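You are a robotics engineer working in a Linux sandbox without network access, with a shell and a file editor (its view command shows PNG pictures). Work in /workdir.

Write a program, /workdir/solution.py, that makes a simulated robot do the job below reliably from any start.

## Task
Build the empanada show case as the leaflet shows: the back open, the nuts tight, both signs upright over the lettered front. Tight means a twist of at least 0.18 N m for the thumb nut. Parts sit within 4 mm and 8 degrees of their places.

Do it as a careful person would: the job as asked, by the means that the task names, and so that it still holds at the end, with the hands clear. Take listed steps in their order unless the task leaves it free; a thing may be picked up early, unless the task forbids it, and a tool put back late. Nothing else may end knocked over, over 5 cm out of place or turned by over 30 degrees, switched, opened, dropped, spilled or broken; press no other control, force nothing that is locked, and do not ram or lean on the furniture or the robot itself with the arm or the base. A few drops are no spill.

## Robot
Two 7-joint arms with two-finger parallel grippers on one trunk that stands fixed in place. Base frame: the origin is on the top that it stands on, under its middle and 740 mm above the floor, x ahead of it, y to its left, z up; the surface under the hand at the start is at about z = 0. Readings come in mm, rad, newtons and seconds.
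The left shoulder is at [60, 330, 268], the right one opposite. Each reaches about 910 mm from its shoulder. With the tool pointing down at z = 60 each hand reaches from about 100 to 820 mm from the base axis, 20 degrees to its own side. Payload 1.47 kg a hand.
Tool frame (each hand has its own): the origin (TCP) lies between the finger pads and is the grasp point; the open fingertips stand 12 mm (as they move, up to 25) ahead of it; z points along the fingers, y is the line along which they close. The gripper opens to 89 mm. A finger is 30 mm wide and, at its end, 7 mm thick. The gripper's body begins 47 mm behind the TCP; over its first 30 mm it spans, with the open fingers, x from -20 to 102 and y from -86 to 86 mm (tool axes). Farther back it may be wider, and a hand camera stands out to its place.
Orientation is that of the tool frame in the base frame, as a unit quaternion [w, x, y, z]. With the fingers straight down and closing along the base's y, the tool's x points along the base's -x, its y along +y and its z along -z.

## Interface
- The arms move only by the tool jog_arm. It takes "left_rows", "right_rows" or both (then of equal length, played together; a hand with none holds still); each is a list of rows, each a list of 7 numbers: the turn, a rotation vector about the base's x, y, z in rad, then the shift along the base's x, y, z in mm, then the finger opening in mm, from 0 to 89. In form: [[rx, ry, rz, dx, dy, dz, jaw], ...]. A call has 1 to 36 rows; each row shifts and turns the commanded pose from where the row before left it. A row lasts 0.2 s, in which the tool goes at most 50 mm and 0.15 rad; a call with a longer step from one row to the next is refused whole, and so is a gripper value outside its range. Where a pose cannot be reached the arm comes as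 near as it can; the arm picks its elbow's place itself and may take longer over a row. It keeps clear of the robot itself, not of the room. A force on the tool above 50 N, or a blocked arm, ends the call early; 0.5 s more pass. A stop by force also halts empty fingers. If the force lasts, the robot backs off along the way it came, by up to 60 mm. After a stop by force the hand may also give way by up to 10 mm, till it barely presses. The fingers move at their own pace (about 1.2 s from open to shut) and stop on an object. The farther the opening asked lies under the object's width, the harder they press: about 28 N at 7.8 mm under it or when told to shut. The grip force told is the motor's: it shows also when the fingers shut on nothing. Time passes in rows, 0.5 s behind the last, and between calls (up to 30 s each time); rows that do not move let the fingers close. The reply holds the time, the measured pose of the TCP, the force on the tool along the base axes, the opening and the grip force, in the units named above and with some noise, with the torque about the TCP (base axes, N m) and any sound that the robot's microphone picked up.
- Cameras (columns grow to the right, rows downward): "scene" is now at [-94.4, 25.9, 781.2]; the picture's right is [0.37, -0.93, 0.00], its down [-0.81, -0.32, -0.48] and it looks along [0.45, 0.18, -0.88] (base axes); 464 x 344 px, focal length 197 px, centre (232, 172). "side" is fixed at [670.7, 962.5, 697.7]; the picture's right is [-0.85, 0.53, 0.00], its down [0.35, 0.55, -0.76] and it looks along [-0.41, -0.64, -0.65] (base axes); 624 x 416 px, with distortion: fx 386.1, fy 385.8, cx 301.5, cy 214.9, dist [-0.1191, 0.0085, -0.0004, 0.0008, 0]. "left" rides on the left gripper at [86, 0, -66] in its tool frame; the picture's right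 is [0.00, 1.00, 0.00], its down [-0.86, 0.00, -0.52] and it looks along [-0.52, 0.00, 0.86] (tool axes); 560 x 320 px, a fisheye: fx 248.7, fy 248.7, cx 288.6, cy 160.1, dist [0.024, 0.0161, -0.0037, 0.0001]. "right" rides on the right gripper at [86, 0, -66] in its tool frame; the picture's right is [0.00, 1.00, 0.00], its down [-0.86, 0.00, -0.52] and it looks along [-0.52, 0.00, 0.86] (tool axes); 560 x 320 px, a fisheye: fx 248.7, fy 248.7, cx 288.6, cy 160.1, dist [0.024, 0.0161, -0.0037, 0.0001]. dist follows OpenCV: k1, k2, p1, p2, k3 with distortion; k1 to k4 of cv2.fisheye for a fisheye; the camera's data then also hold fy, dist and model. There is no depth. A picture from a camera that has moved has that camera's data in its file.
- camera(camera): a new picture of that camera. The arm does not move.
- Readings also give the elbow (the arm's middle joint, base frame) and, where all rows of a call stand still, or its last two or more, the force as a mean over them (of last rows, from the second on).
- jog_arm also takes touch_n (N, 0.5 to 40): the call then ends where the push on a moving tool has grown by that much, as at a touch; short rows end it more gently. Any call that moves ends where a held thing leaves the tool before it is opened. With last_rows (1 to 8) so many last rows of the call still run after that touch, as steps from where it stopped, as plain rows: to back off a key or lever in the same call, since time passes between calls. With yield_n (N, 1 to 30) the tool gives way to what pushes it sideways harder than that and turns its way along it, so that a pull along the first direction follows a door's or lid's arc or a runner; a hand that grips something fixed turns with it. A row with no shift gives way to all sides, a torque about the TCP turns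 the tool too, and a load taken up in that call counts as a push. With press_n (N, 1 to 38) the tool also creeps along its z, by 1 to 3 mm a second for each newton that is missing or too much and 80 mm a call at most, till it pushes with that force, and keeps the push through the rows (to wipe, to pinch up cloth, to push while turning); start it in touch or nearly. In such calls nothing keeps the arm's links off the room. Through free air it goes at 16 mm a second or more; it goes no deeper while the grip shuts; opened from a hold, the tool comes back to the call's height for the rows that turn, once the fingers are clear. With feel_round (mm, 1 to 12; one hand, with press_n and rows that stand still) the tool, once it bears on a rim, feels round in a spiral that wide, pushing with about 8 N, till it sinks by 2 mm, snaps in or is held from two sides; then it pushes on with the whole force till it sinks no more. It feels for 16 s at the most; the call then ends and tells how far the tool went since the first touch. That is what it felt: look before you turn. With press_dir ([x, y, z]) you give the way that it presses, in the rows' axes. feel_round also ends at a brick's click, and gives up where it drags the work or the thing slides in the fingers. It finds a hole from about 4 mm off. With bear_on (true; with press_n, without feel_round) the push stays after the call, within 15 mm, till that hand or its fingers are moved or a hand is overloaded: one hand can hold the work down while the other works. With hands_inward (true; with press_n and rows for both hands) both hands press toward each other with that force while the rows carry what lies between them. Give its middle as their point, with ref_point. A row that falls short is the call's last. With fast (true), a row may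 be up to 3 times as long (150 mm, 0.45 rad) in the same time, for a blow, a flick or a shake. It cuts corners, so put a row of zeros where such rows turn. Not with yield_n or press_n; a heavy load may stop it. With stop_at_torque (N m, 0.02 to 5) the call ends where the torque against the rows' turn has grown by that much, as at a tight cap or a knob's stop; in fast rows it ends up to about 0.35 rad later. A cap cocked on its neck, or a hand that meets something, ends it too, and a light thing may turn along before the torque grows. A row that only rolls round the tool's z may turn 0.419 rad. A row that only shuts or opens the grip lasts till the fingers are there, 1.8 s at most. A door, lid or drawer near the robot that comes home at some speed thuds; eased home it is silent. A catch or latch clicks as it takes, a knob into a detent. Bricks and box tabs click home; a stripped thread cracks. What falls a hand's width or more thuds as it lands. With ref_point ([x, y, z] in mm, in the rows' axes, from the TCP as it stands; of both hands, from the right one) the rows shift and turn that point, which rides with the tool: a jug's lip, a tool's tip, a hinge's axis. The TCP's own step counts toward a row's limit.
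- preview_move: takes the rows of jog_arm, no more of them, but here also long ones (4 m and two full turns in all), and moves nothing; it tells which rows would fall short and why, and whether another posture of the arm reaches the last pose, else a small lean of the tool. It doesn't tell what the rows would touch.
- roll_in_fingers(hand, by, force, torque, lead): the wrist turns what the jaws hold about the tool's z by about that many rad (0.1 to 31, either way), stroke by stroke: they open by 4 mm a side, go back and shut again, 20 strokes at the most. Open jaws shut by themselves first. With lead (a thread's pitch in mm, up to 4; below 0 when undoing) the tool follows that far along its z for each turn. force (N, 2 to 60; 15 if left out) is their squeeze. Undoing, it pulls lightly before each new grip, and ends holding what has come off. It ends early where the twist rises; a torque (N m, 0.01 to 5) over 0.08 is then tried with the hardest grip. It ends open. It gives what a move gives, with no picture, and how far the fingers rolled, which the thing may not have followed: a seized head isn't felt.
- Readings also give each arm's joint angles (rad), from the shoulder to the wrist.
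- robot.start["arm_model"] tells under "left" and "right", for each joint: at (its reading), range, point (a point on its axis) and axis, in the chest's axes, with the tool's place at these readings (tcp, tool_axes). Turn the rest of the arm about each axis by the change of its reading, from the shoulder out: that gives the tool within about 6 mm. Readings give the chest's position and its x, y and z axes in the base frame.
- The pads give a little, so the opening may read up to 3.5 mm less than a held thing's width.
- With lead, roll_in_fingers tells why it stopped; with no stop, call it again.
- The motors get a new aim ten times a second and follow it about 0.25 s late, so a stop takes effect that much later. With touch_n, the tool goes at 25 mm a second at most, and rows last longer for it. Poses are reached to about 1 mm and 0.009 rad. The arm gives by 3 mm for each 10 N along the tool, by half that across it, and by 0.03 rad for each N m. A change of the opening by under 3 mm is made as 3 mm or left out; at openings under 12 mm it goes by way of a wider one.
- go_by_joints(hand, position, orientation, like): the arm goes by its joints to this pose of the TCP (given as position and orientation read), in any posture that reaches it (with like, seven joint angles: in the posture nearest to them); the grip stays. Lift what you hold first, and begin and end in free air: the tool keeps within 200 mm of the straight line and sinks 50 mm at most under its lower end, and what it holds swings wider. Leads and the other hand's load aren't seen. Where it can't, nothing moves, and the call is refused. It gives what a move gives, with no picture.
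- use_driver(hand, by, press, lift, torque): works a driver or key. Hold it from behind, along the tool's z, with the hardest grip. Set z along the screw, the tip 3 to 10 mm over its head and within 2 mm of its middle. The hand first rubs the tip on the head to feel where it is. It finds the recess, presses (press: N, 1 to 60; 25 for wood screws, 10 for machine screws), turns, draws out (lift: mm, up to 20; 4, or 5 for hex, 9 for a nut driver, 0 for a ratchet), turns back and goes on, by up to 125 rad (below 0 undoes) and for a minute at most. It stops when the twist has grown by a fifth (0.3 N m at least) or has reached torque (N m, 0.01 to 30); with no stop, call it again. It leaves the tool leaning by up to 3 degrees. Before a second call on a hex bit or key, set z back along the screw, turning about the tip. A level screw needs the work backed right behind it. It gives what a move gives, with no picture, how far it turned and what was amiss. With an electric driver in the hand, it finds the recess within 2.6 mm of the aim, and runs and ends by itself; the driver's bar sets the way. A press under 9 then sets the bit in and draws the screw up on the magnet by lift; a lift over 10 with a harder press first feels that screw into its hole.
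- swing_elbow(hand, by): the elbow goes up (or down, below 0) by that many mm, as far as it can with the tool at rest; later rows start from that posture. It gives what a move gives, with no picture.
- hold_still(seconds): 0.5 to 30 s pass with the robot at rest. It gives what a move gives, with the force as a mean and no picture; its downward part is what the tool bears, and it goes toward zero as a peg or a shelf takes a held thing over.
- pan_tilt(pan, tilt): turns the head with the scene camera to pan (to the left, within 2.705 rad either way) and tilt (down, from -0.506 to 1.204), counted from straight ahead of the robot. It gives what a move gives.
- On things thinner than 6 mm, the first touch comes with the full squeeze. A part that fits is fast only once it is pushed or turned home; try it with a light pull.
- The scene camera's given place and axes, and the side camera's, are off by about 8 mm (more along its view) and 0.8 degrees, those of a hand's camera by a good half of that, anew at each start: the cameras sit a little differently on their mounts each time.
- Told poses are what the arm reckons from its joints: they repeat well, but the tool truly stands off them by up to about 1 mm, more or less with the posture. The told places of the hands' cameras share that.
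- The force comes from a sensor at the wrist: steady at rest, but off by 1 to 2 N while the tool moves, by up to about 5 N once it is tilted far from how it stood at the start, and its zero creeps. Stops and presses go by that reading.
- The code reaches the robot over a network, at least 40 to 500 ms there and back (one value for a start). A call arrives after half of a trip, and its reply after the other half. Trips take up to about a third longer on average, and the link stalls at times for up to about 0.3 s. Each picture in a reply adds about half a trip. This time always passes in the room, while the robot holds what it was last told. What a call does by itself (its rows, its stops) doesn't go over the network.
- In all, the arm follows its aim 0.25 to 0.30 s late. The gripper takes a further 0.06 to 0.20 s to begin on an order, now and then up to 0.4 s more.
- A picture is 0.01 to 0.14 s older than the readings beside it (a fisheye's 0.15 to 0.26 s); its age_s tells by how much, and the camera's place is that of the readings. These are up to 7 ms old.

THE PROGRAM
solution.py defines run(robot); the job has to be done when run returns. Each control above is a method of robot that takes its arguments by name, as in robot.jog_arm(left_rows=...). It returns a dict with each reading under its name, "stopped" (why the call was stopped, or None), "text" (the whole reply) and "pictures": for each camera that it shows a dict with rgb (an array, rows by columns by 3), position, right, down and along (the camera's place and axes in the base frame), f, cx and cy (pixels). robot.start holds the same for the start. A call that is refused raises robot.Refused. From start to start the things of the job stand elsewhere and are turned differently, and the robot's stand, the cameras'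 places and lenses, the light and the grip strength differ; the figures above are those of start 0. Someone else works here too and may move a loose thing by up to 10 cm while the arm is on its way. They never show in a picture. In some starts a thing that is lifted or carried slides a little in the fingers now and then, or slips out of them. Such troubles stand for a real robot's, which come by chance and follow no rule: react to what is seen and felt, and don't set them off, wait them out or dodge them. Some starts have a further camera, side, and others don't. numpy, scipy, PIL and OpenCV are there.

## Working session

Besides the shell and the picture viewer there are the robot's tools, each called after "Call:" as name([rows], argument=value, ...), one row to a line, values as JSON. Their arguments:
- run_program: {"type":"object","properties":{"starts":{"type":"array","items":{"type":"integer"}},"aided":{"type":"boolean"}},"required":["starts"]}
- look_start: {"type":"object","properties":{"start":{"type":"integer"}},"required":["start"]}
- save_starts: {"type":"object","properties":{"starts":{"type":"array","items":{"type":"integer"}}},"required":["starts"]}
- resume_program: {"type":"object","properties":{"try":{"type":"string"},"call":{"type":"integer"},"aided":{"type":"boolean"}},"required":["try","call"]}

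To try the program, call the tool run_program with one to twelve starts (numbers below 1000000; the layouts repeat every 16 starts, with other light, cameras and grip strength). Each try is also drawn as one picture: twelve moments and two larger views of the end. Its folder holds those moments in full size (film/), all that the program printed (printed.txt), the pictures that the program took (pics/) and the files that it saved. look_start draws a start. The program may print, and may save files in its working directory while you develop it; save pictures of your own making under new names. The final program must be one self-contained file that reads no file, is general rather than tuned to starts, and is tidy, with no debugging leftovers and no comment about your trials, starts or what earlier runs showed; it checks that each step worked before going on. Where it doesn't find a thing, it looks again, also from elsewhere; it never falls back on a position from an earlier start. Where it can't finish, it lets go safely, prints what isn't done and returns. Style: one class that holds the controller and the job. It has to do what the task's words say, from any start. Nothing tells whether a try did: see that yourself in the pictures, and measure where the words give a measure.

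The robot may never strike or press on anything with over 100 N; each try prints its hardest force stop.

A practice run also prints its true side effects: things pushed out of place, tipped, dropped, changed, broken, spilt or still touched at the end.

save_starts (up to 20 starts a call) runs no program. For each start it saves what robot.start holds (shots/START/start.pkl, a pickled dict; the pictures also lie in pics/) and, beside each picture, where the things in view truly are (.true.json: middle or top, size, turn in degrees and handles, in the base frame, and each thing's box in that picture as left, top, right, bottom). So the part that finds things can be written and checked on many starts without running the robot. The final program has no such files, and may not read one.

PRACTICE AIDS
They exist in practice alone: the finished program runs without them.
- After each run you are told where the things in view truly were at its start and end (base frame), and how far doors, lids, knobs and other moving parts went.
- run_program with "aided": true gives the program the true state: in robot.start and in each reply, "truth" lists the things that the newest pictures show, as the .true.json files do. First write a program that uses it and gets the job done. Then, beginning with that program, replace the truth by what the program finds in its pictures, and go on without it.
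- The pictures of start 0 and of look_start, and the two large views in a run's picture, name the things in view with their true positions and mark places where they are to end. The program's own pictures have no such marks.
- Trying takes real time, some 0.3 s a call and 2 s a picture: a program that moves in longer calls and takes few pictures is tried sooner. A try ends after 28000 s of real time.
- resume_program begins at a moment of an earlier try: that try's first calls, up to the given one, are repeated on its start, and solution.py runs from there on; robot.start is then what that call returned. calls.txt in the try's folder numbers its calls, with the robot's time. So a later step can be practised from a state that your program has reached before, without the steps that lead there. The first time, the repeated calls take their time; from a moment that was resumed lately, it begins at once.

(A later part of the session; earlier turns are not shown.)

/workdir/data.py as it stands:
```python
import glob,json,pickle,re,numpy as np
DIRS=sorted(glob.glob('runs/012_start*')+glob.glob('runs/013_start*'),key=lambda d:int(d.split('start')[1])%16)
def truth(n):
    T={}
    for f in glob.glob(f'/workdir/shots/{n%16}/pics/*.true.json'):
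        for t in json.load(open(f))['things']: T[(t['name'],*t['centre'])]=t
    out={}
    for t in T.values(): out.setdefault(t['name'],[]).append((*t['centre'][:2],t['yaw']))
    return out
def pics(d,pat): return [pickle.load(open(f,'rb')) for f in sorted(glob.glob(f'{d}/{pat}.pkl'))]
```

```bash
cd /workdir && cat src/b_see.py
```

```text
    # ---------------------------------------------------------------- pictures

    def develop(self, picture, tool, opening):
        """Turns a picture into a view: white balanced, with the fingers masked out."""
        axes = Rotation.from_matrix(np.array([picture[k] for k in ('right', 'down', 'along')], float).T)
        view = SimpleNamespace(told=pose(*picture['position']), tool=tool, lens=picture, tints=None)
        view.told[:3, :3] = axes.as_matrix()
        rgb = picture['rgb'].astype(np.float32)
        rows, columns = np.indices(rgb.shape[:2])
        view.free = (np.hypot(columns - picture['cx'], rows - picture['cy']) < 1.08 * picture['f']).astype(np.uint8)
        view.free[:3] = view.free[-3:] = view.free[:, :3] = view.free[:, -3:] = 0
        tip, gap = fingertip(opening) + 1, opening / 2 - 1
        for side in (1, -1):
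            for depths, thickness in (((tip - 16, tip), 10), ((tip - 45, tip - 10), 18), ((-60, tip - 38), 46)):
                self.hide(view, at(tool, block((-17, gap, depths[0]), (17, gap + thickness, depths[1]), 9) * [1, side, 1]))
        if self.white is None:
            pixels = rgb[view.free > 0][::7]
            level = pixels.max(1)
            self.white = np.median(pixels[(level > np.median(level)) & (pixels.min(1) > 0.65 * level)], 0)
        view.rgb = rgb * (160 / self.white).astype(np.float32)
        return view

    def hide(self, view, points):
        hull = cv2.convexHull(np.round(self.project(view, points)).astype(np.int32))
        cv2.fillConvexPoly(view.free, hull, 0)

    def project(self, view, points):
        camera = view.told @ self.mount
        local = (points - camera[:3, 3]) @ camera[:3, :3]
        radius = np.hypot(local[..., 0], local[..., 1]) + 1e-9
        angle, lens = np.arctan2(radius, local[..., 2]), view.lens
        scale = angle * np.polyval([*lens['dist'][::-1], 1], angle ** 2) / radius
        return local[..., :2] * scale[..., None] * [lens['f'], lens['fy']] + [lens['cx'], lens['cy']]

    @staticmethod
    def sample(image, pixels):
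        return cv2.remap(image, pixels.astype(np.float32), None, cv2.INTER_LINEAR)

    @staticmethod
    def tints(view):
        """How much each pixel looks like each of the things' colours, from 0 to 1."""
        if view.tints is None:
            r, g, b = np.log(cv2.GaussianBlur(view.rgb, (0, 0), 0.7) + 10).transpose(2, 0, 1)
            warm, hue, light = ramp(r - b, 0.14, 0.34), r - 2 * g + b, np.exp(g) / 170
            red, yellow = ramp(hue, 0.4, 0.6), ramp(r - b, 0.08, 0.25) * ramp(hue, -0.08, -0.25)
            view.tints = {'warm': warm, 'red': red, 'yellow': yellow, 'wood': warm * (1 - red) * (1 - yellow),
                          'dark': (1 - warm) * ramp(light, 0.75, 0.5), 'cream': ramp(g - b, 0, 0.05), 'ring': g}
        return view.tints

    # ---------------------------------------------------------------- finding things roughly

    def chart(self, views, names, plan, height):
        """Tints on a level plane, averaged over the views that show each spot."""
        points = np.dstack([plan, np.full(plan.shape[:2], height)])
        totals, weight = dict.fromkeys(names, 0), 0.05
        for view in views:
            pixels, sight = self.project(view, points), view.told[:3, 3] - points
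            seen = self.sample(view.free, pixels) * sight[..., 2] ** 2 / (sight ** 2).sum(2)
            weight += seen
            for name in names:
                value = self.sample(self.tints(view)[name], pixels)
                if name == 'ring':  # the edges' strength and doubled direction
                    slope = cv2.Sobel(value, -1, 1, 0) + 1j * cv2.Sobel(value, -1, 0, 1)
                    value = slope ** 2 / (abs(slope) ** 2 + 0.02)
                totals[name] += seen * value
        return {name: total / weight for name, total in totals.items()}

    def spot(self, kind, views, taken, count=1, area=TABLE, floor=0):
        """The best places for a kind of thing in an area, as (score, pose), outside the taken things."""
        cell = 1.5 if kind in ROUND else 4
        plan = np.dstack(np.meshgrid(*(np.arange(low, high, cell) for low, high in zip(*area))))
        rows, layers = stencil(kind), []
        charts = {height: self.chart(views, {row[0] for row in rows if row[1] == height}, plan, floor + height)
                  for height in {row[1] for row in rows}}
        for tint, height, weight, points in rows:
            chart, points = charts[height][tint], points @ [1, 1j] / cell
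            if tint == 'ring':
                doubled = weight * points ** 2 / abs(points) ** 2
                layers += [(chart.real, doubled.real, points), (chart.imag, doubled.imag, points)]
            else:
                layers.append((chart, np.full(len(points), weight), points))
        half = int(max(abs(points).max() for _, _, points in layers)) + 2
        size = 2 * half + 1
        best, best_yaw = np.full(plan.shape[:2], -1.0), np.zeros(plan.shape[:2])
        for yaw in [0] if kind in ROUND else range(0, 360 if kind == 'roof' else 180, 4):
            score = 0
            for chart, weights, points in layers:
                turned = np.round(points * np.exp(1j * np.radians(yaw)) + half * (1 + 1j))
                kernel = np.bincount((turned.imag * size + turned.real).astype(int), weights, size ** 2) / len(points)
                score += cv2.filter2D(np.float32(chart), -1, kernel.reshape(size, size), borderType=cv2.BORDER_CONSTANT)
            best_yaw[score > best], best = yaw, np.maximum(best, score)
        found = []
        while len(found) < count:
            for other, where in taken:
                local = (plan - where[:2, 3]) @ where[:2, :2]
                best[(abs(local) < np.add(SIZE[other][:2], 0.6 * SIZE[kind][1])).all(2)] = -1
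            index = np.unravel_index(best.argmax(), best.shape)
            found.append((best[index], pose(*plan[index], floor, yaw=best_yaw[index])))
            taken = [(kind, found[-1][1])]
        return found

    # ---------------------------------------------------------------- fitting edges

    def probe(self, view, parts, where, reach):
        """The edges of a thing in a view, with the contrast found along each one's normal.

        The thing is given by its kind, or as a list of (kind, pose) of its parts.
        """
        eye = (view.told @ self.mount)[:3, 3]
        edges = np.vstack([moved(place, outline(kind, at(inv(where @ place), eye)))
                           for kind, place in ([(parts, pose())] if isinstance(parts, str) else parts)])
        points = at(where, edges[:, :3])
        pixels = self.project(view, points)
        along = self.project(view, at(where, edges[:, :3] + 0.3 * edges[:, 3:6])) - pixels
        along /= norm(along, axis=1)[:, None] + 1e-9
        normal = along[:, ::-1] * [1, -1]
        steps = np.arange(-2 * reach - 2, 2 * reach + 3) / 2
        path = pixels[:, None] + steps[:, None] * normal[:, None]
        colour = sum(self.sample(view.rgb, path + k * along[:, None]) for k in (-1, 0, 1)) / 3
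        slope = (colour[:, 4:] + colour[:, 3:-1] - colour[:, 1:-3] - colour[:, :-4]) / 3
        contrast = np.where(edges[:, 6:].any(1)[:, None], np.einsum('ijk,ik->ij', slope, edges[:, 6:]),
                            norm(slope, axis=2) / 1.7) * self.sample(view.free, path[:, 2:-2])
        seen = self.sample(view.free, pixels[None])[0] > 0
        return SimpleNamespace(view=view, points=points[seen], pixels=pixels[seen], normal=normal[seen],
                               contrast=contrast[seen], steps=steps[2:-2])

    @staticmethod
    def peaks(probe):
        """For each edge, the offset in pixels to the clearest contrast near it, and whether there is one."""
        value, steps = probe.contrast, probe.steps
        crest = (value[:, 1:-1] >= value[:, :-2]) & (value[:, 1:-1] >= value[:, 2:])
        index = (value[:, 1:-1] * crest * np.exp(-0.6 * (steps[1:-1] / steps[-1]) ** 2)).argmax(1) + 1
        before, top, after = (value[np.arange(len(value)), index + k] for k in (-1, 0, 1))
        offset = steps[index] + 0.25 * np.clip((before - after) / np.minimum(before - 2 * top + after, -1e-6), -1, 1)
        return offset, (top >= np.maximum(before, after)) & (top > 3)

    def slopes(self, probe, moves):
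        """How far each edge shifts along its normal, in pixels, under each of some small moves."""
        return np.array([((self.project(probe.view, at(move, probe.points)) - probe.pixels) * probe.normal).sum(1)
                         for move in moves]).T

    @staticmethod
    def solve(slopes, offsets, stiffness, drift):
        """A least-squares step that gives little weight to stray edges; stiffness holds back the drift."""
        step = np.zeros(slopes.shape[1])
        for spread in (1.5, 0.8, 0.5, 0.5):
            weighted = slopes.T / (1 + ((offsets - slopes @ step) / spread) ** 2)
            step = np.linalg.solve(weighted @ slopes + np.diag(stiffness), weighted @ offsets - stiffness * drift)
        return step

    def fit(self, parts, guess, views, doubt, frame=None):
        """Refines a pose that may be off by doubt (x, y, z, roll, pitch, yaw in the frame's axes).

        Returns the pose and the share of the visible edges that the pictures bear out.
        """
        frame = guess if frame is None else frame
        free = np.flatnonzero(doubt)
        axes, doubt, change = np.eye(6)[free], np.array(doubt, float)[free], np.zeros(len(free))
        moves = [frame @ pose(*axis / 10) @ inv(frame) for axis in axes]
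        for search in (1, 0.25, 0, 0, 0):
            where = frame @ pose(*change @ axes) @ inv(frame) @ guess
            probes = [self.probe(view, parts, where, 40 if search else 2) for view in views]
            if sum(len(probe.points) for probe in probes) < 12:
                return guess, 0.0
            slopes = 10 * np.vstack([self.slopes(probe, moves) for probe in probes])
            if search:
                pixels = search * doubt * np.percentile(abs(slopes), 90, axis=0)
                counts = np.clip(np.ceil(pixels / 0.8), 1, 11).astype(int)
                trials = block(-counts, counts, 1) * search * doubt / counts
                value = np.vstack([probe.contrast for probe in probes]).clip(0)
                value = cv2.GaussianBlur(value / (value + 10), (21, 1), max(0.5, (pixels / counts).max()))
                cells = np.clip(2 * trials @ slopes.T + 80.5, 0, 160).astype(int)
                score = value[np.arange(len(value)), cells].mean(1)
                change += trials[(score - 0.01 * norm((change + trials) / doubt, axis=1)).argmax()]
            else:
                offsets, found = map(np.concatenate, zip(*map(self.peaks, probes)))
                change += self.solve(slopes[found], offsets[found], 1 / doubt ** 2, change)
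        return frame @ pose(*change @ axes) @ inv(frame) @ guess, np.mean(found & (abs(offsets) < 1))

    def align_camera(self, views, base):
        """Finds how the hand's camera sits on its mount from views all round the base; returns the base's pose."""
        small = [pose(*axis / 10) for axis in np.eye(6)]
        drift = np.zeros(9 + 3 * len(views))
        stiffness = np.r_[np.full(9, 0.01), np.full(3 * len(views), 10.0)]
        wobble = drift[9:].reshape(-1, 3)  # the arm stands a little differently in each view
        for reach in (9, 7, 5, 3, 2, 2, 2):
            rows, offsets = [], []
            for k, view in enumerate(views):
                probe = self.probe(view, self.landmarks(), pose(*wobble[k]) @ base, reach)
                offset, found = self.peaks(probe)
                camera = view.told @ self.mount
                row = np.zeros((len(offset), len(drift)))
                row[:, :6] = self.slopes(probe, [camera @ inv(move) @ inv(camera) for move in small])
                row[:, 6:9] = self.slopes(probe, [base @ small[i] @ inv(base) for i in (0, 1, 5)])
                row[:, 9 + 3 * k:12 + 3 * k] = self.slopes(probe, small[:3])
                rows.append(10 * row[found])
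                offsets.append(offset[found])
            step = self.solve(np.vstack(rows), np.concatenate(offsets), stiffness, drift)
            drift += step
            self.mount = self.mount @ pose(*step[:6])
            base = base @ pose(step[6], step[7], yaw=step[8])
        return base
```

```bash
cd /workdir && cat src/c_job.py
```

```text
    # ---------------------------------------------------------------- keeping track of things

    def look(self):
        self.call('hold_still', seconds=0.5)
        return self.develop(self.call('camera', camera=self.hand)['pictures'][self.hand], self.tool(), self.read('width'))

    def identify(self, kind, views, count):
        """Up to so many loose things of a kind, found by colour and borne out by their edges."""
        taken = [('base', self.case)] + [(thing.kind, thing.where) for thing in self.loose]
        parts = [(kind, pose())] + [(part, pose(x, y, SIZE[kind][2])) for part, x, y in RACKS.get(kind, [])]
        found = []
        for score, rough in self.spot(kind, views, taken, count + 2 * (kind in RACKS)):
            fits = [self.fit(parts, rough @ pose(yaw=turn), views, (8, 8, 0, 0, 0, 0 if kind in ROUND else 4))
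                    for turn in (turns(kind) if kind in RACKS else [0])]
            where, quality = max(fits, key=lambda fit: fit[1])
            if score + quality > 0.8:
                found.append((score + quality, where))
        return [Thing(kind, where) for _, where in sorted(found, key=lambda f: -f[0])[:count]]

    def calibrate(self, views):
        """Finds the base, with its front towards the robot, and measures the camera's mount on it."""
        score, base = self.spot('base', views, [])[0]
        if score < 0.4:
            raise Trouble('the base is not in sight')
        base = base @ pose(yaw=180 * (base[:2, 1] @ base[:2, 3] < 0))
        for turn in (90, 0, -90, 180):
            tool = base @ pose(z=CRUISE - 30, yaw=turn) @ pose(x=-60) @ DOWN
            self.travel(tool)
            views = views + [self.look()]
        self.case = self.align_camera(views, base)

    def survey(self):
        """Looks over the whole table and takes stock of what is not built in yet."""
        views = []
        for x, y, yaw in SURVEY:
            self.travel(pose(x, y, CRUISE + 55, yaw=yaw) @ pose(pitch=12) @ DOWN)
            views.append(self.look())
        if self.case is None:
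            self.calibrate(views)
        elif not self.track_case(views):
            self.seek_case(views)
        self.loose = []
        for kind, count in (('roof', 1), ('pane rack', 1), ('post rack', 1), ('sign rack', 1),
                            ('tray', 1), ('tea light', 2), ('nut', 4)):
            count -= len(self.has(kind))
            self.loose += self.identify(kind, views, count) if count else []
        for rack in [thing for thing in self.loose if thing.kind in RACKS]:
            for kind, x, y in RACKS[rack.kind]:
                slot = pose(x, y, SIZE[rack.kind][2])
                where, quality = self.fit(kind, rack.where @ slot, views, (2, 2, 0, 0, 0, 1))
                if kind in PANES and quality > 0.2:  # glass is hard to see, so it is placed by its rack
                    self.loose.append(Thing(kind, rack.where @ slot, [(rack.kind, inv(slot))]))
                elif quality > 0.55:
                    marks = [(kind, pose()), (rack.kind, inv(slot))] if kind in SIGNS else None
                    self.loose.append(Thing(kind, where, marks))

    def has(self, kind):
        return [thing for thing in self.built if thing.kind == kind]

    def landmarks(self):
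        """The parts of the case that show where it stands, as far as it is built."""
        tips = [('rod tip', pose(x, y)) for x, y in RODS]
        if self.has('roof'):
            nuts = [('nut', nut.where) for nut in self.has('nut')]
            return [('roof', pose(z=EAVES))] + nuts + tips[len(nuts):]
        rods = [('rod', place) for _, place in tips if all(apart(place, post.where) > 1 for post in self.has('post'))]
        rings = [] if self.has('tray') else [('ring', pose(x, 0, DECK)) for x in RINGS]
        return [('base', pose())] + tips + rods + rings

    def track_case(self, views, doubt=(3, 3, 0, 0, 0, 1)):
        """Follows small shifts of the case; tells whether it is still there."""
        where, quality = self.fit(self.landmarks(), self.case, views, doubt)
        if quality > 0.4:
            self.case = where
        return quality > 0.4

    def seek_case(self, views):
        kind, height = ('roof', EAVES) if self.has('roof') else ('base', 0)
        _, rough = self.spot(kind, views, [], floor=height)[0]
        self.case = rough @ pose(z=-height, yaw=180 * (rough[:2, 0] @ self.case[:2, 0] < 0))
        if not self.track_case(views, (8, 8, 0, 0, 0, 4)):
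            raise Trouble('the case is not in sight')

    def track_loose(self, thing):
        """Takes a new look at a thing on the table."""
        doubt = (7, 7, 0, 0, 0, 0 if thing.kind in ROUND else 4)
        where, quality = self.fit(thing.marks or thing.kind, thing.where, [self.look()], doubt)
        if quality < 0.35:
            raise Trouble(f'the {thing.kind} is not where it was')
        thing.where = where

    def track_held(self, view):
        """Measures how far the held thing has slid down in the fingers, then masks it out of the view."""
        kind = self.held.kind
        if kind not in PANES + SIGNS:
            doubt = (4, 0, 10, 0, 3, 0) if kind in ('tray', 'roof') else (0, 0, 10, 0, 0, 0)
            where, quality = self.fit(kind, view.tool @ self.hold @ pose(z=-4), [view], doubt)
            if quality > 0.4:
                self.hold = inv(view.tool) @ where
        self.mask_held(view, kind, self.hold)

    def mask_held(self, view, kind, hold):
        half_x, half_y, height = np.add(SIZE[kind], 1)
        self.hide(view, at(view.tool @ hold, block((-half_x, -half_y, 0), (half_x, half_y, height), 10)))

    # ---------------------------------------------------------------- taking and setting down

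    def grasps(self, thing):
        """All ways to take a thing; leaning ones pivot near the low corner of the fingertips."""
        kind = thing.kind
        grasps = [pose(0, HANDLE * (kind == 'roof'), GRASP[kind][0], yaw=turn) for turn in turns(kind)]
        leans = (30, 42, 54) if kind == 'post' else (12, 22, 30) if kind in ROUND else ()
        first = thing.where @ grasps[0] @ DOWN
        if self.strain(first) > 0 or apart(first, pose(*self.shoulder * [1, -1, 1])) < 230:
            grasps += [grasp @ pose(z=-23.5, pitch=side * lean) @ pose(-8 * side, 0, 25)
                       for grasp in grasps for lean in leans for side in (1, -1)]
        return [thing.where @ grasp @ DOWN for grasp in grasps]

    def take(self, thing):
        """Picks a thing up, looking at it from high up and from close by."""
        kind = thing.kind
        height, width, opening = GRASP[kind]
        lift = 0 if kind in ROUND else 26  # straight up, out of its rack
        grasp = inv(thing.where) @ self.go_over(self.grasps(thing), opening, thing, lift)
        hover = pose(z=height - max(top for *_, top in bulk(kind)) - 40)
        self.jaw = opening
        for _ in range(2):
            self.track_loose(thing)
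            self.move(thing.where @ grasp @ hover)
        if self.touch(thing.where @ grasp, 5, 5):
            raise Trouble(f'the fingers met something at the {kind}')
        self.grip(width - 9)
        if not self.gripping(kind):
            raise Trouble(f'the fingers missed the {kind}')
        self.loose = [other for other in self.loose if other is not thing]
        self.held, self.hold = thing, inv(grasp)
        self.move(pose(z=lift) @ self.aim if lift else self.aim @ pose(z=-22), 6)
        self.rise()

    def release(self):
        """Lets go and draws the hand back."""
        thing, self.held = self.held, None
        self.grip(GRASP[thing.kind][2])
        self.move(self.aim @ pose(z=-30), 15)
        self.rise()

    def fetch(self, kind):
        """Takes a thing of a kind with the fingers straight down, moving it to a free spot first if need be."""
        things = [thing for thing in self.loose if thing.kind == kind]
        if not things:
            raise Trouble(f'no {kind} is in sight')
        thing = min(things, key=lambda thing: apart(thing.where, self.case))
        self.take(thing)
        if self.hold[2, 2] > -0.995:
            self.set_down()
            self.take(thing)

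    def free_spots(self):
        """Poses on open patches of the table near the hand."""
        def cost(spot):
            return (10 * max(0, 75 - self.room(spot[None, :3, 3])) + 10 * self.strain(spot @ pose(z=30) @ DOWN)
                    + apart(spot, self.aim) / 3)

        spots = sorted((pose(x, y) for x, y in block(*BENCH, 30)), key=cost)[:5]
        return [spot @ pose(yaw=turn) for spot in spots for turn in range(0, 360, 45)]

    def set_down(self):
        """Stands the held thing on a free patch of the table; a wide or thin one goes back to where it was."""
        thing = self.held
        spots = self.free_spots() if thing.kind in (*ROUND, 'post') else [thing.where]
        thing.where = self.go_over([spot @ inv(self.hold) for spot in spots], GRASP[thing.kind][2]) @ self.hold
        self.track_held(self.look())
        self.move(pose(z=40) @ thing.where @ inv(self.hold))
        if thing.kind in PANES + SIGNS:
            self.enter(thing.where[2, 3] + 10)
        self.sink(thing.where[2, 3], 2)
        self.loose.append(thing)
        self.release()

    # ---------------------------------------------------------------- building

    def bring(self, place, entry):
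        """Carries the held thing to just over the entry, the height at which it first meets the case."""
        kind = self.held.kind
        options = [self.case @ place @ pose(yaw=turn) @ inv(self.hold) for turn in ([0] if kind == 'roof' else turns(kind))]
        place = inv(self.case) @ self.go_over(options, GRASP[kind][2]) @ self.hold
        hover = pose(z=entry + 14 - place[2, 3])
        for close in (False, True)[:1 + (entry + GRASP[kind][0] < CRUISE - 70)]:
            view = self.look()
            self.track_held(view)
            hidden = kind in ('tray', 'roof') or (close and kind == 'tea light')
            if not hidden and not self.track_case([view]):
                raise Trouble('the case is not where it was')
            self.move(hover @ self.case @ place @ inv(self.hold))

    def above(self, level):
        """How far the held thing's underside is over a level."""
        return (self.tool() @ self.hold)[2, 3] - level

    def sink(self, level, force, step=3):
        """Lowers the held thing till it touches or is a little under a level; tells whether it got there."""
        if self.above(level) > -4:
            self.touch(pose(z=-self.above(level) - 5) @ self.aim, force, step)
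        if self.above(level) > 2.5:  # it may have slid in the fingers
            self.track_held(self.look())
        return self.above(level) < 2.5

    def enter(self, entry):
        """Lowers the held thing into the mouth of its place, feeling round where it bears on the rim."""
        for radius in (3, 5):
            if self.sink(entry - 5, 3) or self.sink(entry - 5, 6, 2):
                return
            self.feel(radius)
        if not self.sink(entry - 5, 6, 2):
            raise Trouble(f'the {self.held.kind} found no way in')

    def settle(self, level, nudges=()):
        """Lowers the held thing till it stands on its seat, nudging it where it catches."""
        if self.above(level) > 30:
            self.sink(level + 20, 7, 5)
        start = self.aim
        for nudge in (None, *nudges):
            if nudge is not None:
                self.move(pose(z=self.aim[2, 3] + 2 - start[2, 3]) @ start @ nudge)
            if self.sink(level, 6, 2):
                if self.above(level) < -3.5:
                    raise Trouble(f'the {self.held.kind} met no seat')
                return
        raise Trouble(f'the {self.held.kind} would not go home')

    def insert(self, place, entry):
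        self.bring(place, entry)
        self.enter(entry)
        self.settle(place[2, 3])

    def set_light(self, place):
        self.insert(place, DECK + 6)

    def set_tray(self, place):
        self.bring(place, LEDGE + 9)
        self.settle(LEDGE, [pose(x, y, -10) for x, y in ((2.5, 0), (-2.5, 0), (0, 2.5), (0, -2.5))])

    def set_post(self, place):
        """Threads the post on its rod and brings its foot down inside the bracket at the deck's corner."""
        self.bring(place, ROD_TOP)
        self.enter(ROD_TOP)
        x, y, _ = self.aim[:3, :3].T @ self.case[:3, :3] @ -np.sign(place[:3, 3])  # inward, in the tool's axes
        self.settle(DECK, [pose(roll=-lean * y, pitch=lean * x, yaw=turn)
                           for lean, turn in ((0.6, 0), (0.6, 2), (0.6, -2), (1.1, 0), (-0.5, 0))])

    def set_pane(self, place):
        """Dips one corner into its slot, slides it to the slot's back, and levels the pane into the other slot."""
        self.bring(place, EAVES + 10)
        half = SIZE[self.held.kind][0]
        corner = self.aim @ self.hold @ pose(x=half)
        corner[2, 3] = EAVES
        slant = np.degrees(4 / half)

        def posed(along, across, height, slant=slant, swing=0):
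            return corner @ pose(along, across, height, yaw=swing) @ pose(pitch=slant) @ pose(x=-half) @ inv(self.hold)

        def dipped(tool):
            return at(inv(corner) @ tool @ self.hold, [half, 0, 0])

        self.move(posed(0, 8, 24), 10)
        if not self.touch(posed(0, 8, -6), 2, 3):  # down on the post: the pane may have slid in the fingers
            raise Trouble('the pane met no post')
        self.hold = pose(z=dipped(self.tool())[2]) @ self.hold
        self.move(posed(0, 8, 3))
        self.move(posed(-0.7, 0, 3), 4)
        if not self.touch(posed(9, 0, 3), 2, 1):  # along to the rod, which stands in the post's middle
            raise Trouble('the pane met no rod')
        along = dipped(self.tool())[0] - 5.5
        for across in SEARCH:
            self.move(posed(along, across, 3), 10)
            if not self.touch(posed(along, across, -4.5), 2, 2):
                break
        else:
            raise Trouble('the pane found no slot')
        self.touch(posed(along + 5, across, -4.5), 2, 1)
        along = dipped(self.aim)[0] - 0.3
        for swing in np.degrees(np.array(SEARCH) / (2 * half)):
            self.move(posed(along, across, -4.5, slant, swing), 2)
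            self.touch(posed(along, across, -6, 0, swing), 2.5, 1)
            if at(self.tool() @ self.hold, [-half, 0, 0])[2] < EAVES - 3:
                break
        else:
            raise Trouble('the pane found no second slot')
        self.touch(posed(along - 0.7, across, -25, 0, swing), 4, 3)
        self.settle(DECK)

    def set_roof(self, place):
        self.insert(place, ROD_TOP)

    def set_sign(self, place):
        """Touches the roof with the sign, which may have slid in the fingers, then puts it in its holder."""
        self.bring(place, HOLDER_TOP + 8)
        over = self.aim
        self.move(pose(*15 * self.case[:3, 1]) @ over)
        if not self.touch(pose(z=-self.above(ROOF_TOP) - 6) @ self.aim, 2):
            raise Trouble('the sign met no roof')
        self.hold = pose(z=self.above(ROOF_TOP)) @ self.hold
        self.move(pose(z=HOLDER_TOP - ROOF_TOP + 4) @ self.aim)
        self.move(pose(z=self.aim[2, 3] - over[2, 3]) @ over, 10)
        self.enter(HOLDER_TOP)
        self.settle(ROOF_TOP)

    def set_nut(self, place):
        self.bring(place, ROD_TOP)
        self.enter(ROD_TOP)
        self.screw(place)

    def screw(self, place):
        """Runs the nut down with long strokes of the wrist and a light grip, then tightens it."""
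        nut, self.held = self.held, None
        width = GRASP['nut'][1]
        bearing, distance, height, twist = self.polar(self.aim)
        twists = np.arange(-165, 166, 5)
        fits = [place[1, 3] < 0 or self.upright(bearing, distance, height, t)[:3, 0] @ self.case[:3, 1] < 0.4 for t in twists]
        span = max((list(run) for fit, run in itertools.groupby(zip(twists, fits), key=lambda pair: pair[1]) if fit), key=len)
        first, last = span[-1][0], span[0][0]
        floor = ROOF_TOP + GRASP['nut'][0]
        height = self.tool()[2, 3]

        def stroke(start, end, low, step=23):
            count = int(abs(end - start) / step) + 1
            return [self.upright(bearing, distance, low, t) for t in np.linspace(start, end, count + 1)[1:]]

        with suppress(OutOfReach):
            for _ in range(int(10 * 360 / (first - last))):
                twist, was = self.polar(self.aim)[3], self.aim[2, 3]
                path = [self.aim, pose(z=9) @ self.aim, *stroke(twist, first, was + 9)]
                height = max(floor, height - PITCH * (first - last) / 360)
                path += [self.upright(bearing, distance, height, first)] * 2
                self.follow(path, [width + 8] * (len(path) - 1) + [width - 4])
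                tight = not self.follow(stroke(first, last, height), stop_at_torque=0.1)
                if not self.gripping('nut'):
                    raise Trouble('the nut came off its rod')
                if tight:
                    break
        for _ in range(8):
            reply = self.call('roll_in_fingers', hand=self.hand, by=6, torque=TIGHT, lead=PITCH)
            self.aim = self.tool()
            if 'rose to the torque' in reply['text']:
                self.held = nut
                return
        raise Trouble('the nut never came tight')

    def look_across(self, where, turns):
        """A view of a place from the handiest of some directions."""
        self.go_over([where @ pose(z=CRUISE - where[2, 3], yaw=turn) @ pose(x=-70) @ DOWN for turn in turns], self.jaw)
        return self.look()

    def in_place(self, kind, place):
        """Checks in a picture, and if in doubt in a second one, that a part is where it belongs."""
        for across in (False, True)[kind in PANES:]:
            view = self.look_across(self.case @ place, (90, -90)) if across else self.look()
            self.track_case([view])
            where, quality = self.fit(kind, self.case @ place, [view], (3, 3, 0, 0, 0, 0 if kind in ROUND else 2))
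            if quality > 0.5 and apart(where, self.case @ place) < 4:
                return True
        return False

    def clear_hand(self, kind):
        """Frees the hand after a mishap, setting down what it still holds."""
        if self.held and self.gripping(kind):
            self.rise()
            self.set_down()
        self.held = None
        self.grip(GRASP[kind][2])
        self.rise()

    def attempt(self, kind, place, method):
        self.fetch(kind)
        for again in (False, True, True):
            try:
                method(place)
                break
            except Trouble as trouble:
                if not (self.held and self.gripping(kind)):
                    raise
                print(f'{kind}: {trouble}')
                self.rise()
        else:
            raise Trouble(f'the {kind} would not go in')
        self.release()
        self.built.append(Thing(kind, place))
        if not self.in_place(kind, place):
            print(f'{kind}: it does not show in its place')

    def build_in(self, kind, place, method):
        """One step of the leaflet."""
        for again in range(4):
            try:
                if again or not any(thing.kind == kind for thing in self.loose):
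                    self.clear_hand(kind)
                    self.survey()
                return self.attempt(kind, place, method)
            except (Trouble, self.robot.Refused) as trouble:
                print(f'{kind}: {trouble}')
        raise Trouble(f'the {kind} is not in place')

    def steps(self):
        yield from (('tea light', pose(x, 0, DECK), self.set_light) for x in RINGS)
        yield 'tray', pose(z=LEDGE), self.set_tray
        yield from (('post', pose(x, y, DECK), self.set_post) for x, y in RODS)
        yield from (('short pane', pose(x, 0, DECK, yaw=90), self.set_pane) for x in (-RODS[0][0], RODS[0][0]))
        yield 'long pane', pose(0, RODS[0][1], DECK), self.set_pane
        yield 'roof', pose(z=EAVES), self.set_roof
        yield from (('nut', pose(x, y, ROOF_TOP), self.set_nut) for x, y in RODS)
        yield from ((kind, pose(x, y, ROOF_TOP), self.set_sign) for kind, (x, y) in HOLDERS.items())

    def run(self):
        steps = list(self.steps())
        try:
            self.use('right')
            self.travel(self.upright(-65, 470, CRUISE + 85, 35))
            self.use('left')
            for step in steps:
                self.build_in(*step)
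        except (Trouble, self.robot.Refused) as trouble:
            left = [kind for kind, *_ in steps[len(self.built):]]
            with suppress(Trouble, self.robot.Refused):
                self.clear_hand(left[0])
            print(f'Stopped: {trouble}. Not done:', ', '.join(left))
        else:
            print('The show case is built.')


def run(robot):
    Builder(robot).run()
```

```bash
cd /workdir && cat src/dev.py && cat off.py && cat lg && ls runs bak
```

```text
# ======================================================================== development wrapper
import pickle, time, traceback
np.set_printoptions(precision=1, suppress=True, linewidth=250)
NAMES = {'roof': 'show case roof', 'tray': 'warming tray', 'tea light': 'tea light', 'nut': 'thumb nut', 'post': 'slotted post',
         'base': 'show case base', 'black sign': 'black flavour sign', 'yellow sign': 'yellow flavour sign',
         'long pane': 'long pane', 'short pane': 'short pane'}


class Dev(Builder):
    def __init__(s, robot):
        s.log = open('log.txt', 'w'); s.views = []; s.fits = []; s.truth = []; s.known = {}; s.quiet = 0
        super().__init__(robot)

    def say(s, *a):
        print('%6.1f' % s.reading['time'], *a, file=s.log, flush=True)

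    def call(s, control, **k):
        try: r = super().call(control, **k)
        except s.robot.Refused as e:
            s.say('REFUSED', control, e, k.get('position')); raise
        extra = [l for l in r['text'].split('\n') if not l.startswith(('left_', 'right_', 'chest', 'time', 'head', 'stops so far', 'every row', 'left joints allow', 'right joints allow'))]
        extra = [l.split('; the commanded')[0].replace('the force on the tool changed by as much as was asked', 'TOUCH').replace(' (left hand)', '') for l in extra]
        if r.get('truth') is not None:
            s.truth = r['truth']['things'] if isinstance(r['truth'], dict) else r['truth']
        if control not in ('camera', 'hold_still', 'preview_move') or (extra and control != 'camera'):
            rows = k.get(s.hand + '_rows', [])
            opts = {a: b for a, b in k.items() if a not in ('left_rows', 'right_rows', 'position', 'orientation', 'like', 'hand')}
            t = s.tool(); p = s.polar(t)
            loc = '' if s.case is None or apart(t, s.case) > 150 else 'case%s' % at(inv(s.case), t[:3, 3])[:2]
            s.say('  ', control[:4], len(rows) or '', opts or '', t[:3, 3], loc, 'tw%.0f' % p[3], 'j3 %.2f' % s.read('joint angles')[2], 'w', s.read('width'),
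                  'F', np.array(s.read('ft_force')), 'T', s.read('torque'), *extra)
        return r

    def look(s):
        v = super().look(); v.index = len(s.views)
        cv2.imwrite('v%03d.png' % v.index, v.lens['rgb'][:, :, ::-1])
        s.views.append(dict(lens={k: x for k, x in v.lens.items() if k != 'rgb'}, tool=v.tool, width=s.read('width'), truth=s.truth, time=s.reading['time'],
                            held=s.held and (s.held.kind, s.hold)))
        if s.held:
            k = s.held.kind; T = [t for t in s.truth if t['name'] == NAMES[k]]
            h = max(b[4] for b in bulk(k)) / 2; c = at(v.tool @ s.hold, [0, 0, h])
            if T:
                t = min(T, key=lambda t: norm(np.array(t['centre']) - c))
                s.say('   truth in hand', (np.array(t['centre']) - c) @ v.tool[:3, :3], 'tilt', t['tilt'])
        return v

    def fit(s, kind, guess, views, doubt, frame=None):
        w, q = super().fit(kind, guess, views, doubt, frame)
        if s.held and kind == s.held.kind and doubt[2]: frame = guess
        parts = kind; kind = kind if isinstance(kind, str) else 'base' if guess is s.case else kind[0][0]; kind = ('long pane' if abs(parts[0][1][0, 3]) < 1 else 'short pane') if kind == 'pane rack' and len(parts) == 1 else kind
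        s.fits.append(dict(parts=parts, kind=kind, guess=guess, views=[v.index for v in views], doubt=doubt, frame=frame, where=w, q=q, mount=s.mount, white=s.white))
        f = guess if frame is None else frame
        d = difference(inv(f) @ guess, inv(f) @ w); e = ''
        T = [t for v in views for t in s.views[v.index]['truth'] if t['name'] == NAMES.get(kind)]
        if T and frame is None:
            t = min(T, key=lambda t: norm(t['centre'][:2] - w[:2, 3])); m = 15 if kind in ROUND else 90
            e = 'vs truth %s %.1f z%.0f tilt %s' % (w[:2, 3] - t['centre'][:2], 0 if kind in ROUND else (heading(w) - t['yaw'] + m / 2) % m - m / 2, t['foot_top_z'][0], t['tilt'])
        if len(views) == 1 or kind in RACKS or kind == 'base' or kind.endswith('pane'): s.say(' fit#%d' % (len(s.fits) - 1), kind, 'v%d' % views[-1].index, 'q%.2f' % q, w[:2, 3], 'd', d[np.flatnonzero(doubt)], 'HELD' if frame is not None else '', e)
        return w, q

    def spot(s, kind, *a, **k):
        r = super().spot(kind, *a, **k); s.say(' spot', kind, *['%.2f%s' % (q, w[:2, 3]) for q, w in r]); return r

    def build_in(s, kind, place, method):
        s.say('=====', kind, place[:2, 3])
        try: super().build_in(kind, place, method)
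        except Exception:
            print('GAVE UP', kind, traceback.format_exc(limit=-1)[-200:])
            if s.held: s.clear_hand(kind)

    def survey(s):
        n = len(s.views); super().survey(); seen = {}
        for v in s.views[n:]:
            for t in v['truth']: seen[t['name'], tuple(t['centre'])] = t
        for t in seen.values():
            if t['tilt'] > 3 and t['name'] in NAMES.values(): print('TILTED', t['name'], t['centre'], 'case', at(inv(s.case), t['centre']), t['tilt'], t['foot_top_z'])

    def fetch(s, kind):
        if not any(t.kind == kind for t in s.loose): raise RuntimeError('none in sight')
        super().fetch(kind)

    def steps(s):
        T = s.robot.start.get('truth') or []; T = T['things'] if isinstance(T, dict) else T
        n = [{(400, 195): 0, (408, 194): 1, (390, 235): 2, (374, 225): 3, (388, 212): 4, (413, 204): 5, (376, 225): 6, (392, 220): 7, (414, 203): 8, (399, 227): 9, (390, 171): 10, (358, 229): 11, (404, 237): 12, (369, 212): 13, (396, 210): 14, (399, 220): 15}.get(tuple(map(int, t['centre'][:2]))) for t in T if t['name'] == 'show case base']
        only = ONLY(n[0]) if callable(ONLY) else ONLY
        return [step for k, step in enumerate(super().steps()) if only is None or k in only]


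def run(robot):
    global print
    d = Dev(robot); plain = print
    def print(*a, **k):
        if 'file' not in k: d.say('PRINT', *a)
        plain(*a, **k)
    try: d.run()
    except Exception: print(traceback.format_exc(limit=-2)[-400:])
    d.say('END'); plain('built', len(d.built)); plain('end', d.reading['time'], [t.kind for t in d.built][-1:])
    pickle.dump((d.views, d.fits), open('log.pkl', 'wb'))
import os; os.environ["OPENBLAS_NUM_THREADS"]="1"
import sys,time; sys.path.insert(0,'/workdir')
exec(''.join(open('/workdir/src/%s.py'%n).read() for n in ('a_head','b_move','b_see','c_job')))
from data import *
from eng import save
np.set_printoptions(precision=2,suppress=True,linewidth=220)
START=pickle.load(open('/workdir/shots/0/start.pkl','rb'))
def mk(): return Builder(SimpleNamespace(start=START))
def dv(s,p):
    T=pose(*p['tool'][0]); T[:3,:3]=p['tool'][1]; return s.develop(p,T,p['width'])
def six(T): return np.r_[T[:3,3],np.degrees(Rotation.from_matrix(T[:3,:3]).as_rotvec())]
def xyw(T): return np.r_[T[:2,3],heading(T)]
def draw(s,v,items,sc=2,crop=None):
    im=cv2.resize(np.clip(v.rgb*(0.7+0.4*v.free[...,None]),0,255).astype(np.uint8),None,fx=sc,fy=sc,interpolation=cv2.INTER_CUBIC); c=np.array(im.shape[1::-1])/2
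    for kind,T in items:
        p=s.probe(v,kind,T,2)
        if not len(p.points): continue
        o,f=s.peaks(p); c=((p.pixels.min(0)+p.pixels.max(0))/2+.5)*sc
        for u,oo,ff in zip(p.pixels,o,f): cv2.circle(im,tuple(int(round(a)) for a in (u+.5)*sc-.5),1,(0,255,0) if ff and abs(oo)<1 else (255,0,255),-1)
    if crop: im=cv2.getRectSubPix(im,(crop,crop),tuple(map(float,c)))
    return im[::-1,::-1].copy()
class Run:
    def __init__(r,d):
        r.d=glob.glob('/workdir/runs/'+d)[0]; r.views,r.fits=pickle.load(open(r.d+'/log.pkl','rb')); r.s=mk(); r.s.mount=r.fits[-1]['mount']; r.s.white=r.fits[-1]['white']
    def view(r,i,mask=False):
        m=r.views[i]; v=r.s.develop(dict(m['lens'],rgb=cv2.imread(r.d+'/v%03d.png'%i)[:,:,::-1]),m['tool'],m['width']); v.index=i
        if mask and m['held']: r.s.mask_held(v,*m['held'])
        return v
    def refit(r,k,**o):
        f={**r.fits[k],**o}; return r.s.fit(f.get('parts',f['kind']),f['guess'],[r.view(i,f['frame'] is None) for i in f['views']],f['doubt'],f['frame'])
    def show(r,k,sc=2,crop=None,again=False,which=-1):
        f=r.fits[k]; w,q=r.refit(k) if again else (f['where'],f['q'])
        im=draw(r.s,r.view(f['views'][which],f['frame'] is None),[(f.get('parts',f['kind']),w)],sc,crop); cv2.putText(im,'%s #%d %s %.2f'%(r.d.split('start')[1],k,f['kind'],q),(4,14),0,.5,(0,255,255),1); return im
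def terr(r,f,w):
    from types import SimpleNamespace as N
    NAMES = {'roof': 'show case roof', 'tray': 'warming tray', 'tea light': 'tea light', 'nut': 'thumb nut', 'post': 'slotted post','base': 'show case base', 'black sign': 'black flavour sign', 'yellow sign': 'yellow flavour sign','long pane': 'long pane', 'short pane': 'short pane'}
    T=[t for i in f['views'] for t in r.views[i]['truth'] if t['name']==NAMES.get(f['kind'])]
    if not T: return None
    t=min(T,key=lambda t:norm(t['centre'][:2]-w[:2,3])); return np.r_[w[:2,3]-t['centre'][:2],(heading(w)-t['yaw']+45)%90-45]
def resid(r,k,w=None):
    f=r.fits[k]; w=r.refit(k)[0] if w is None else w; out=[]
    for i in f['views']:
        p=r.s.probe(r.view(i,f['frame'] is None),f.get('parts',f['kind']),w,3); o,fo=r.s.peaks(p)
        if len(o): out.append(np.c_[at(inv(w),p.points),o,fo,p.contrast.max(1),norm(p.points-p.view.told[:3,3],axis=1)/250])
    return np.vstack(out)
#!/bin/bash
sed -E -e 's/left joints allow a turn about the tool.s z of: \[[^]]*\]//; s/  */ /g; s/\[ /[/g; s/j3 [-0-9.]* //; s/\{.touch_n.: ([0-9.]*)\}/t\1/; s/stopped in row/stop/; s/, /,/g; s/jog_ //' "$@" | grep -v -E "fit#[0-9]* [a-z]* rack| spot "
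bak:
017
src_015

runs:
002_start0
003_start0
004_start0
005_start0
006_start0
007_start0
008_start0
009_start0
010_start0
011_start0
012_start1
012_start2
012_start3
012_start4
013_start16
013_start21
013_start22
013_start23
013_start24
013_start25
013_start26
013_start27
013_start28
013_start29
013_start30
013_start31
014_start0
014_start1
014_start2
014_start3
015_start1
015_start11
015_start2
015_start4
015_start5
015_start6
016_start33
016_start34
016_start36
016_start37
016_start38
016_start43
017_start34
017_start43
018_start48
018_start49
018_start50
018_start51
018_start55
018_start56
018_start57
018_start58
018_start60
018_start61
018_start62
018_start63
019_start0
```

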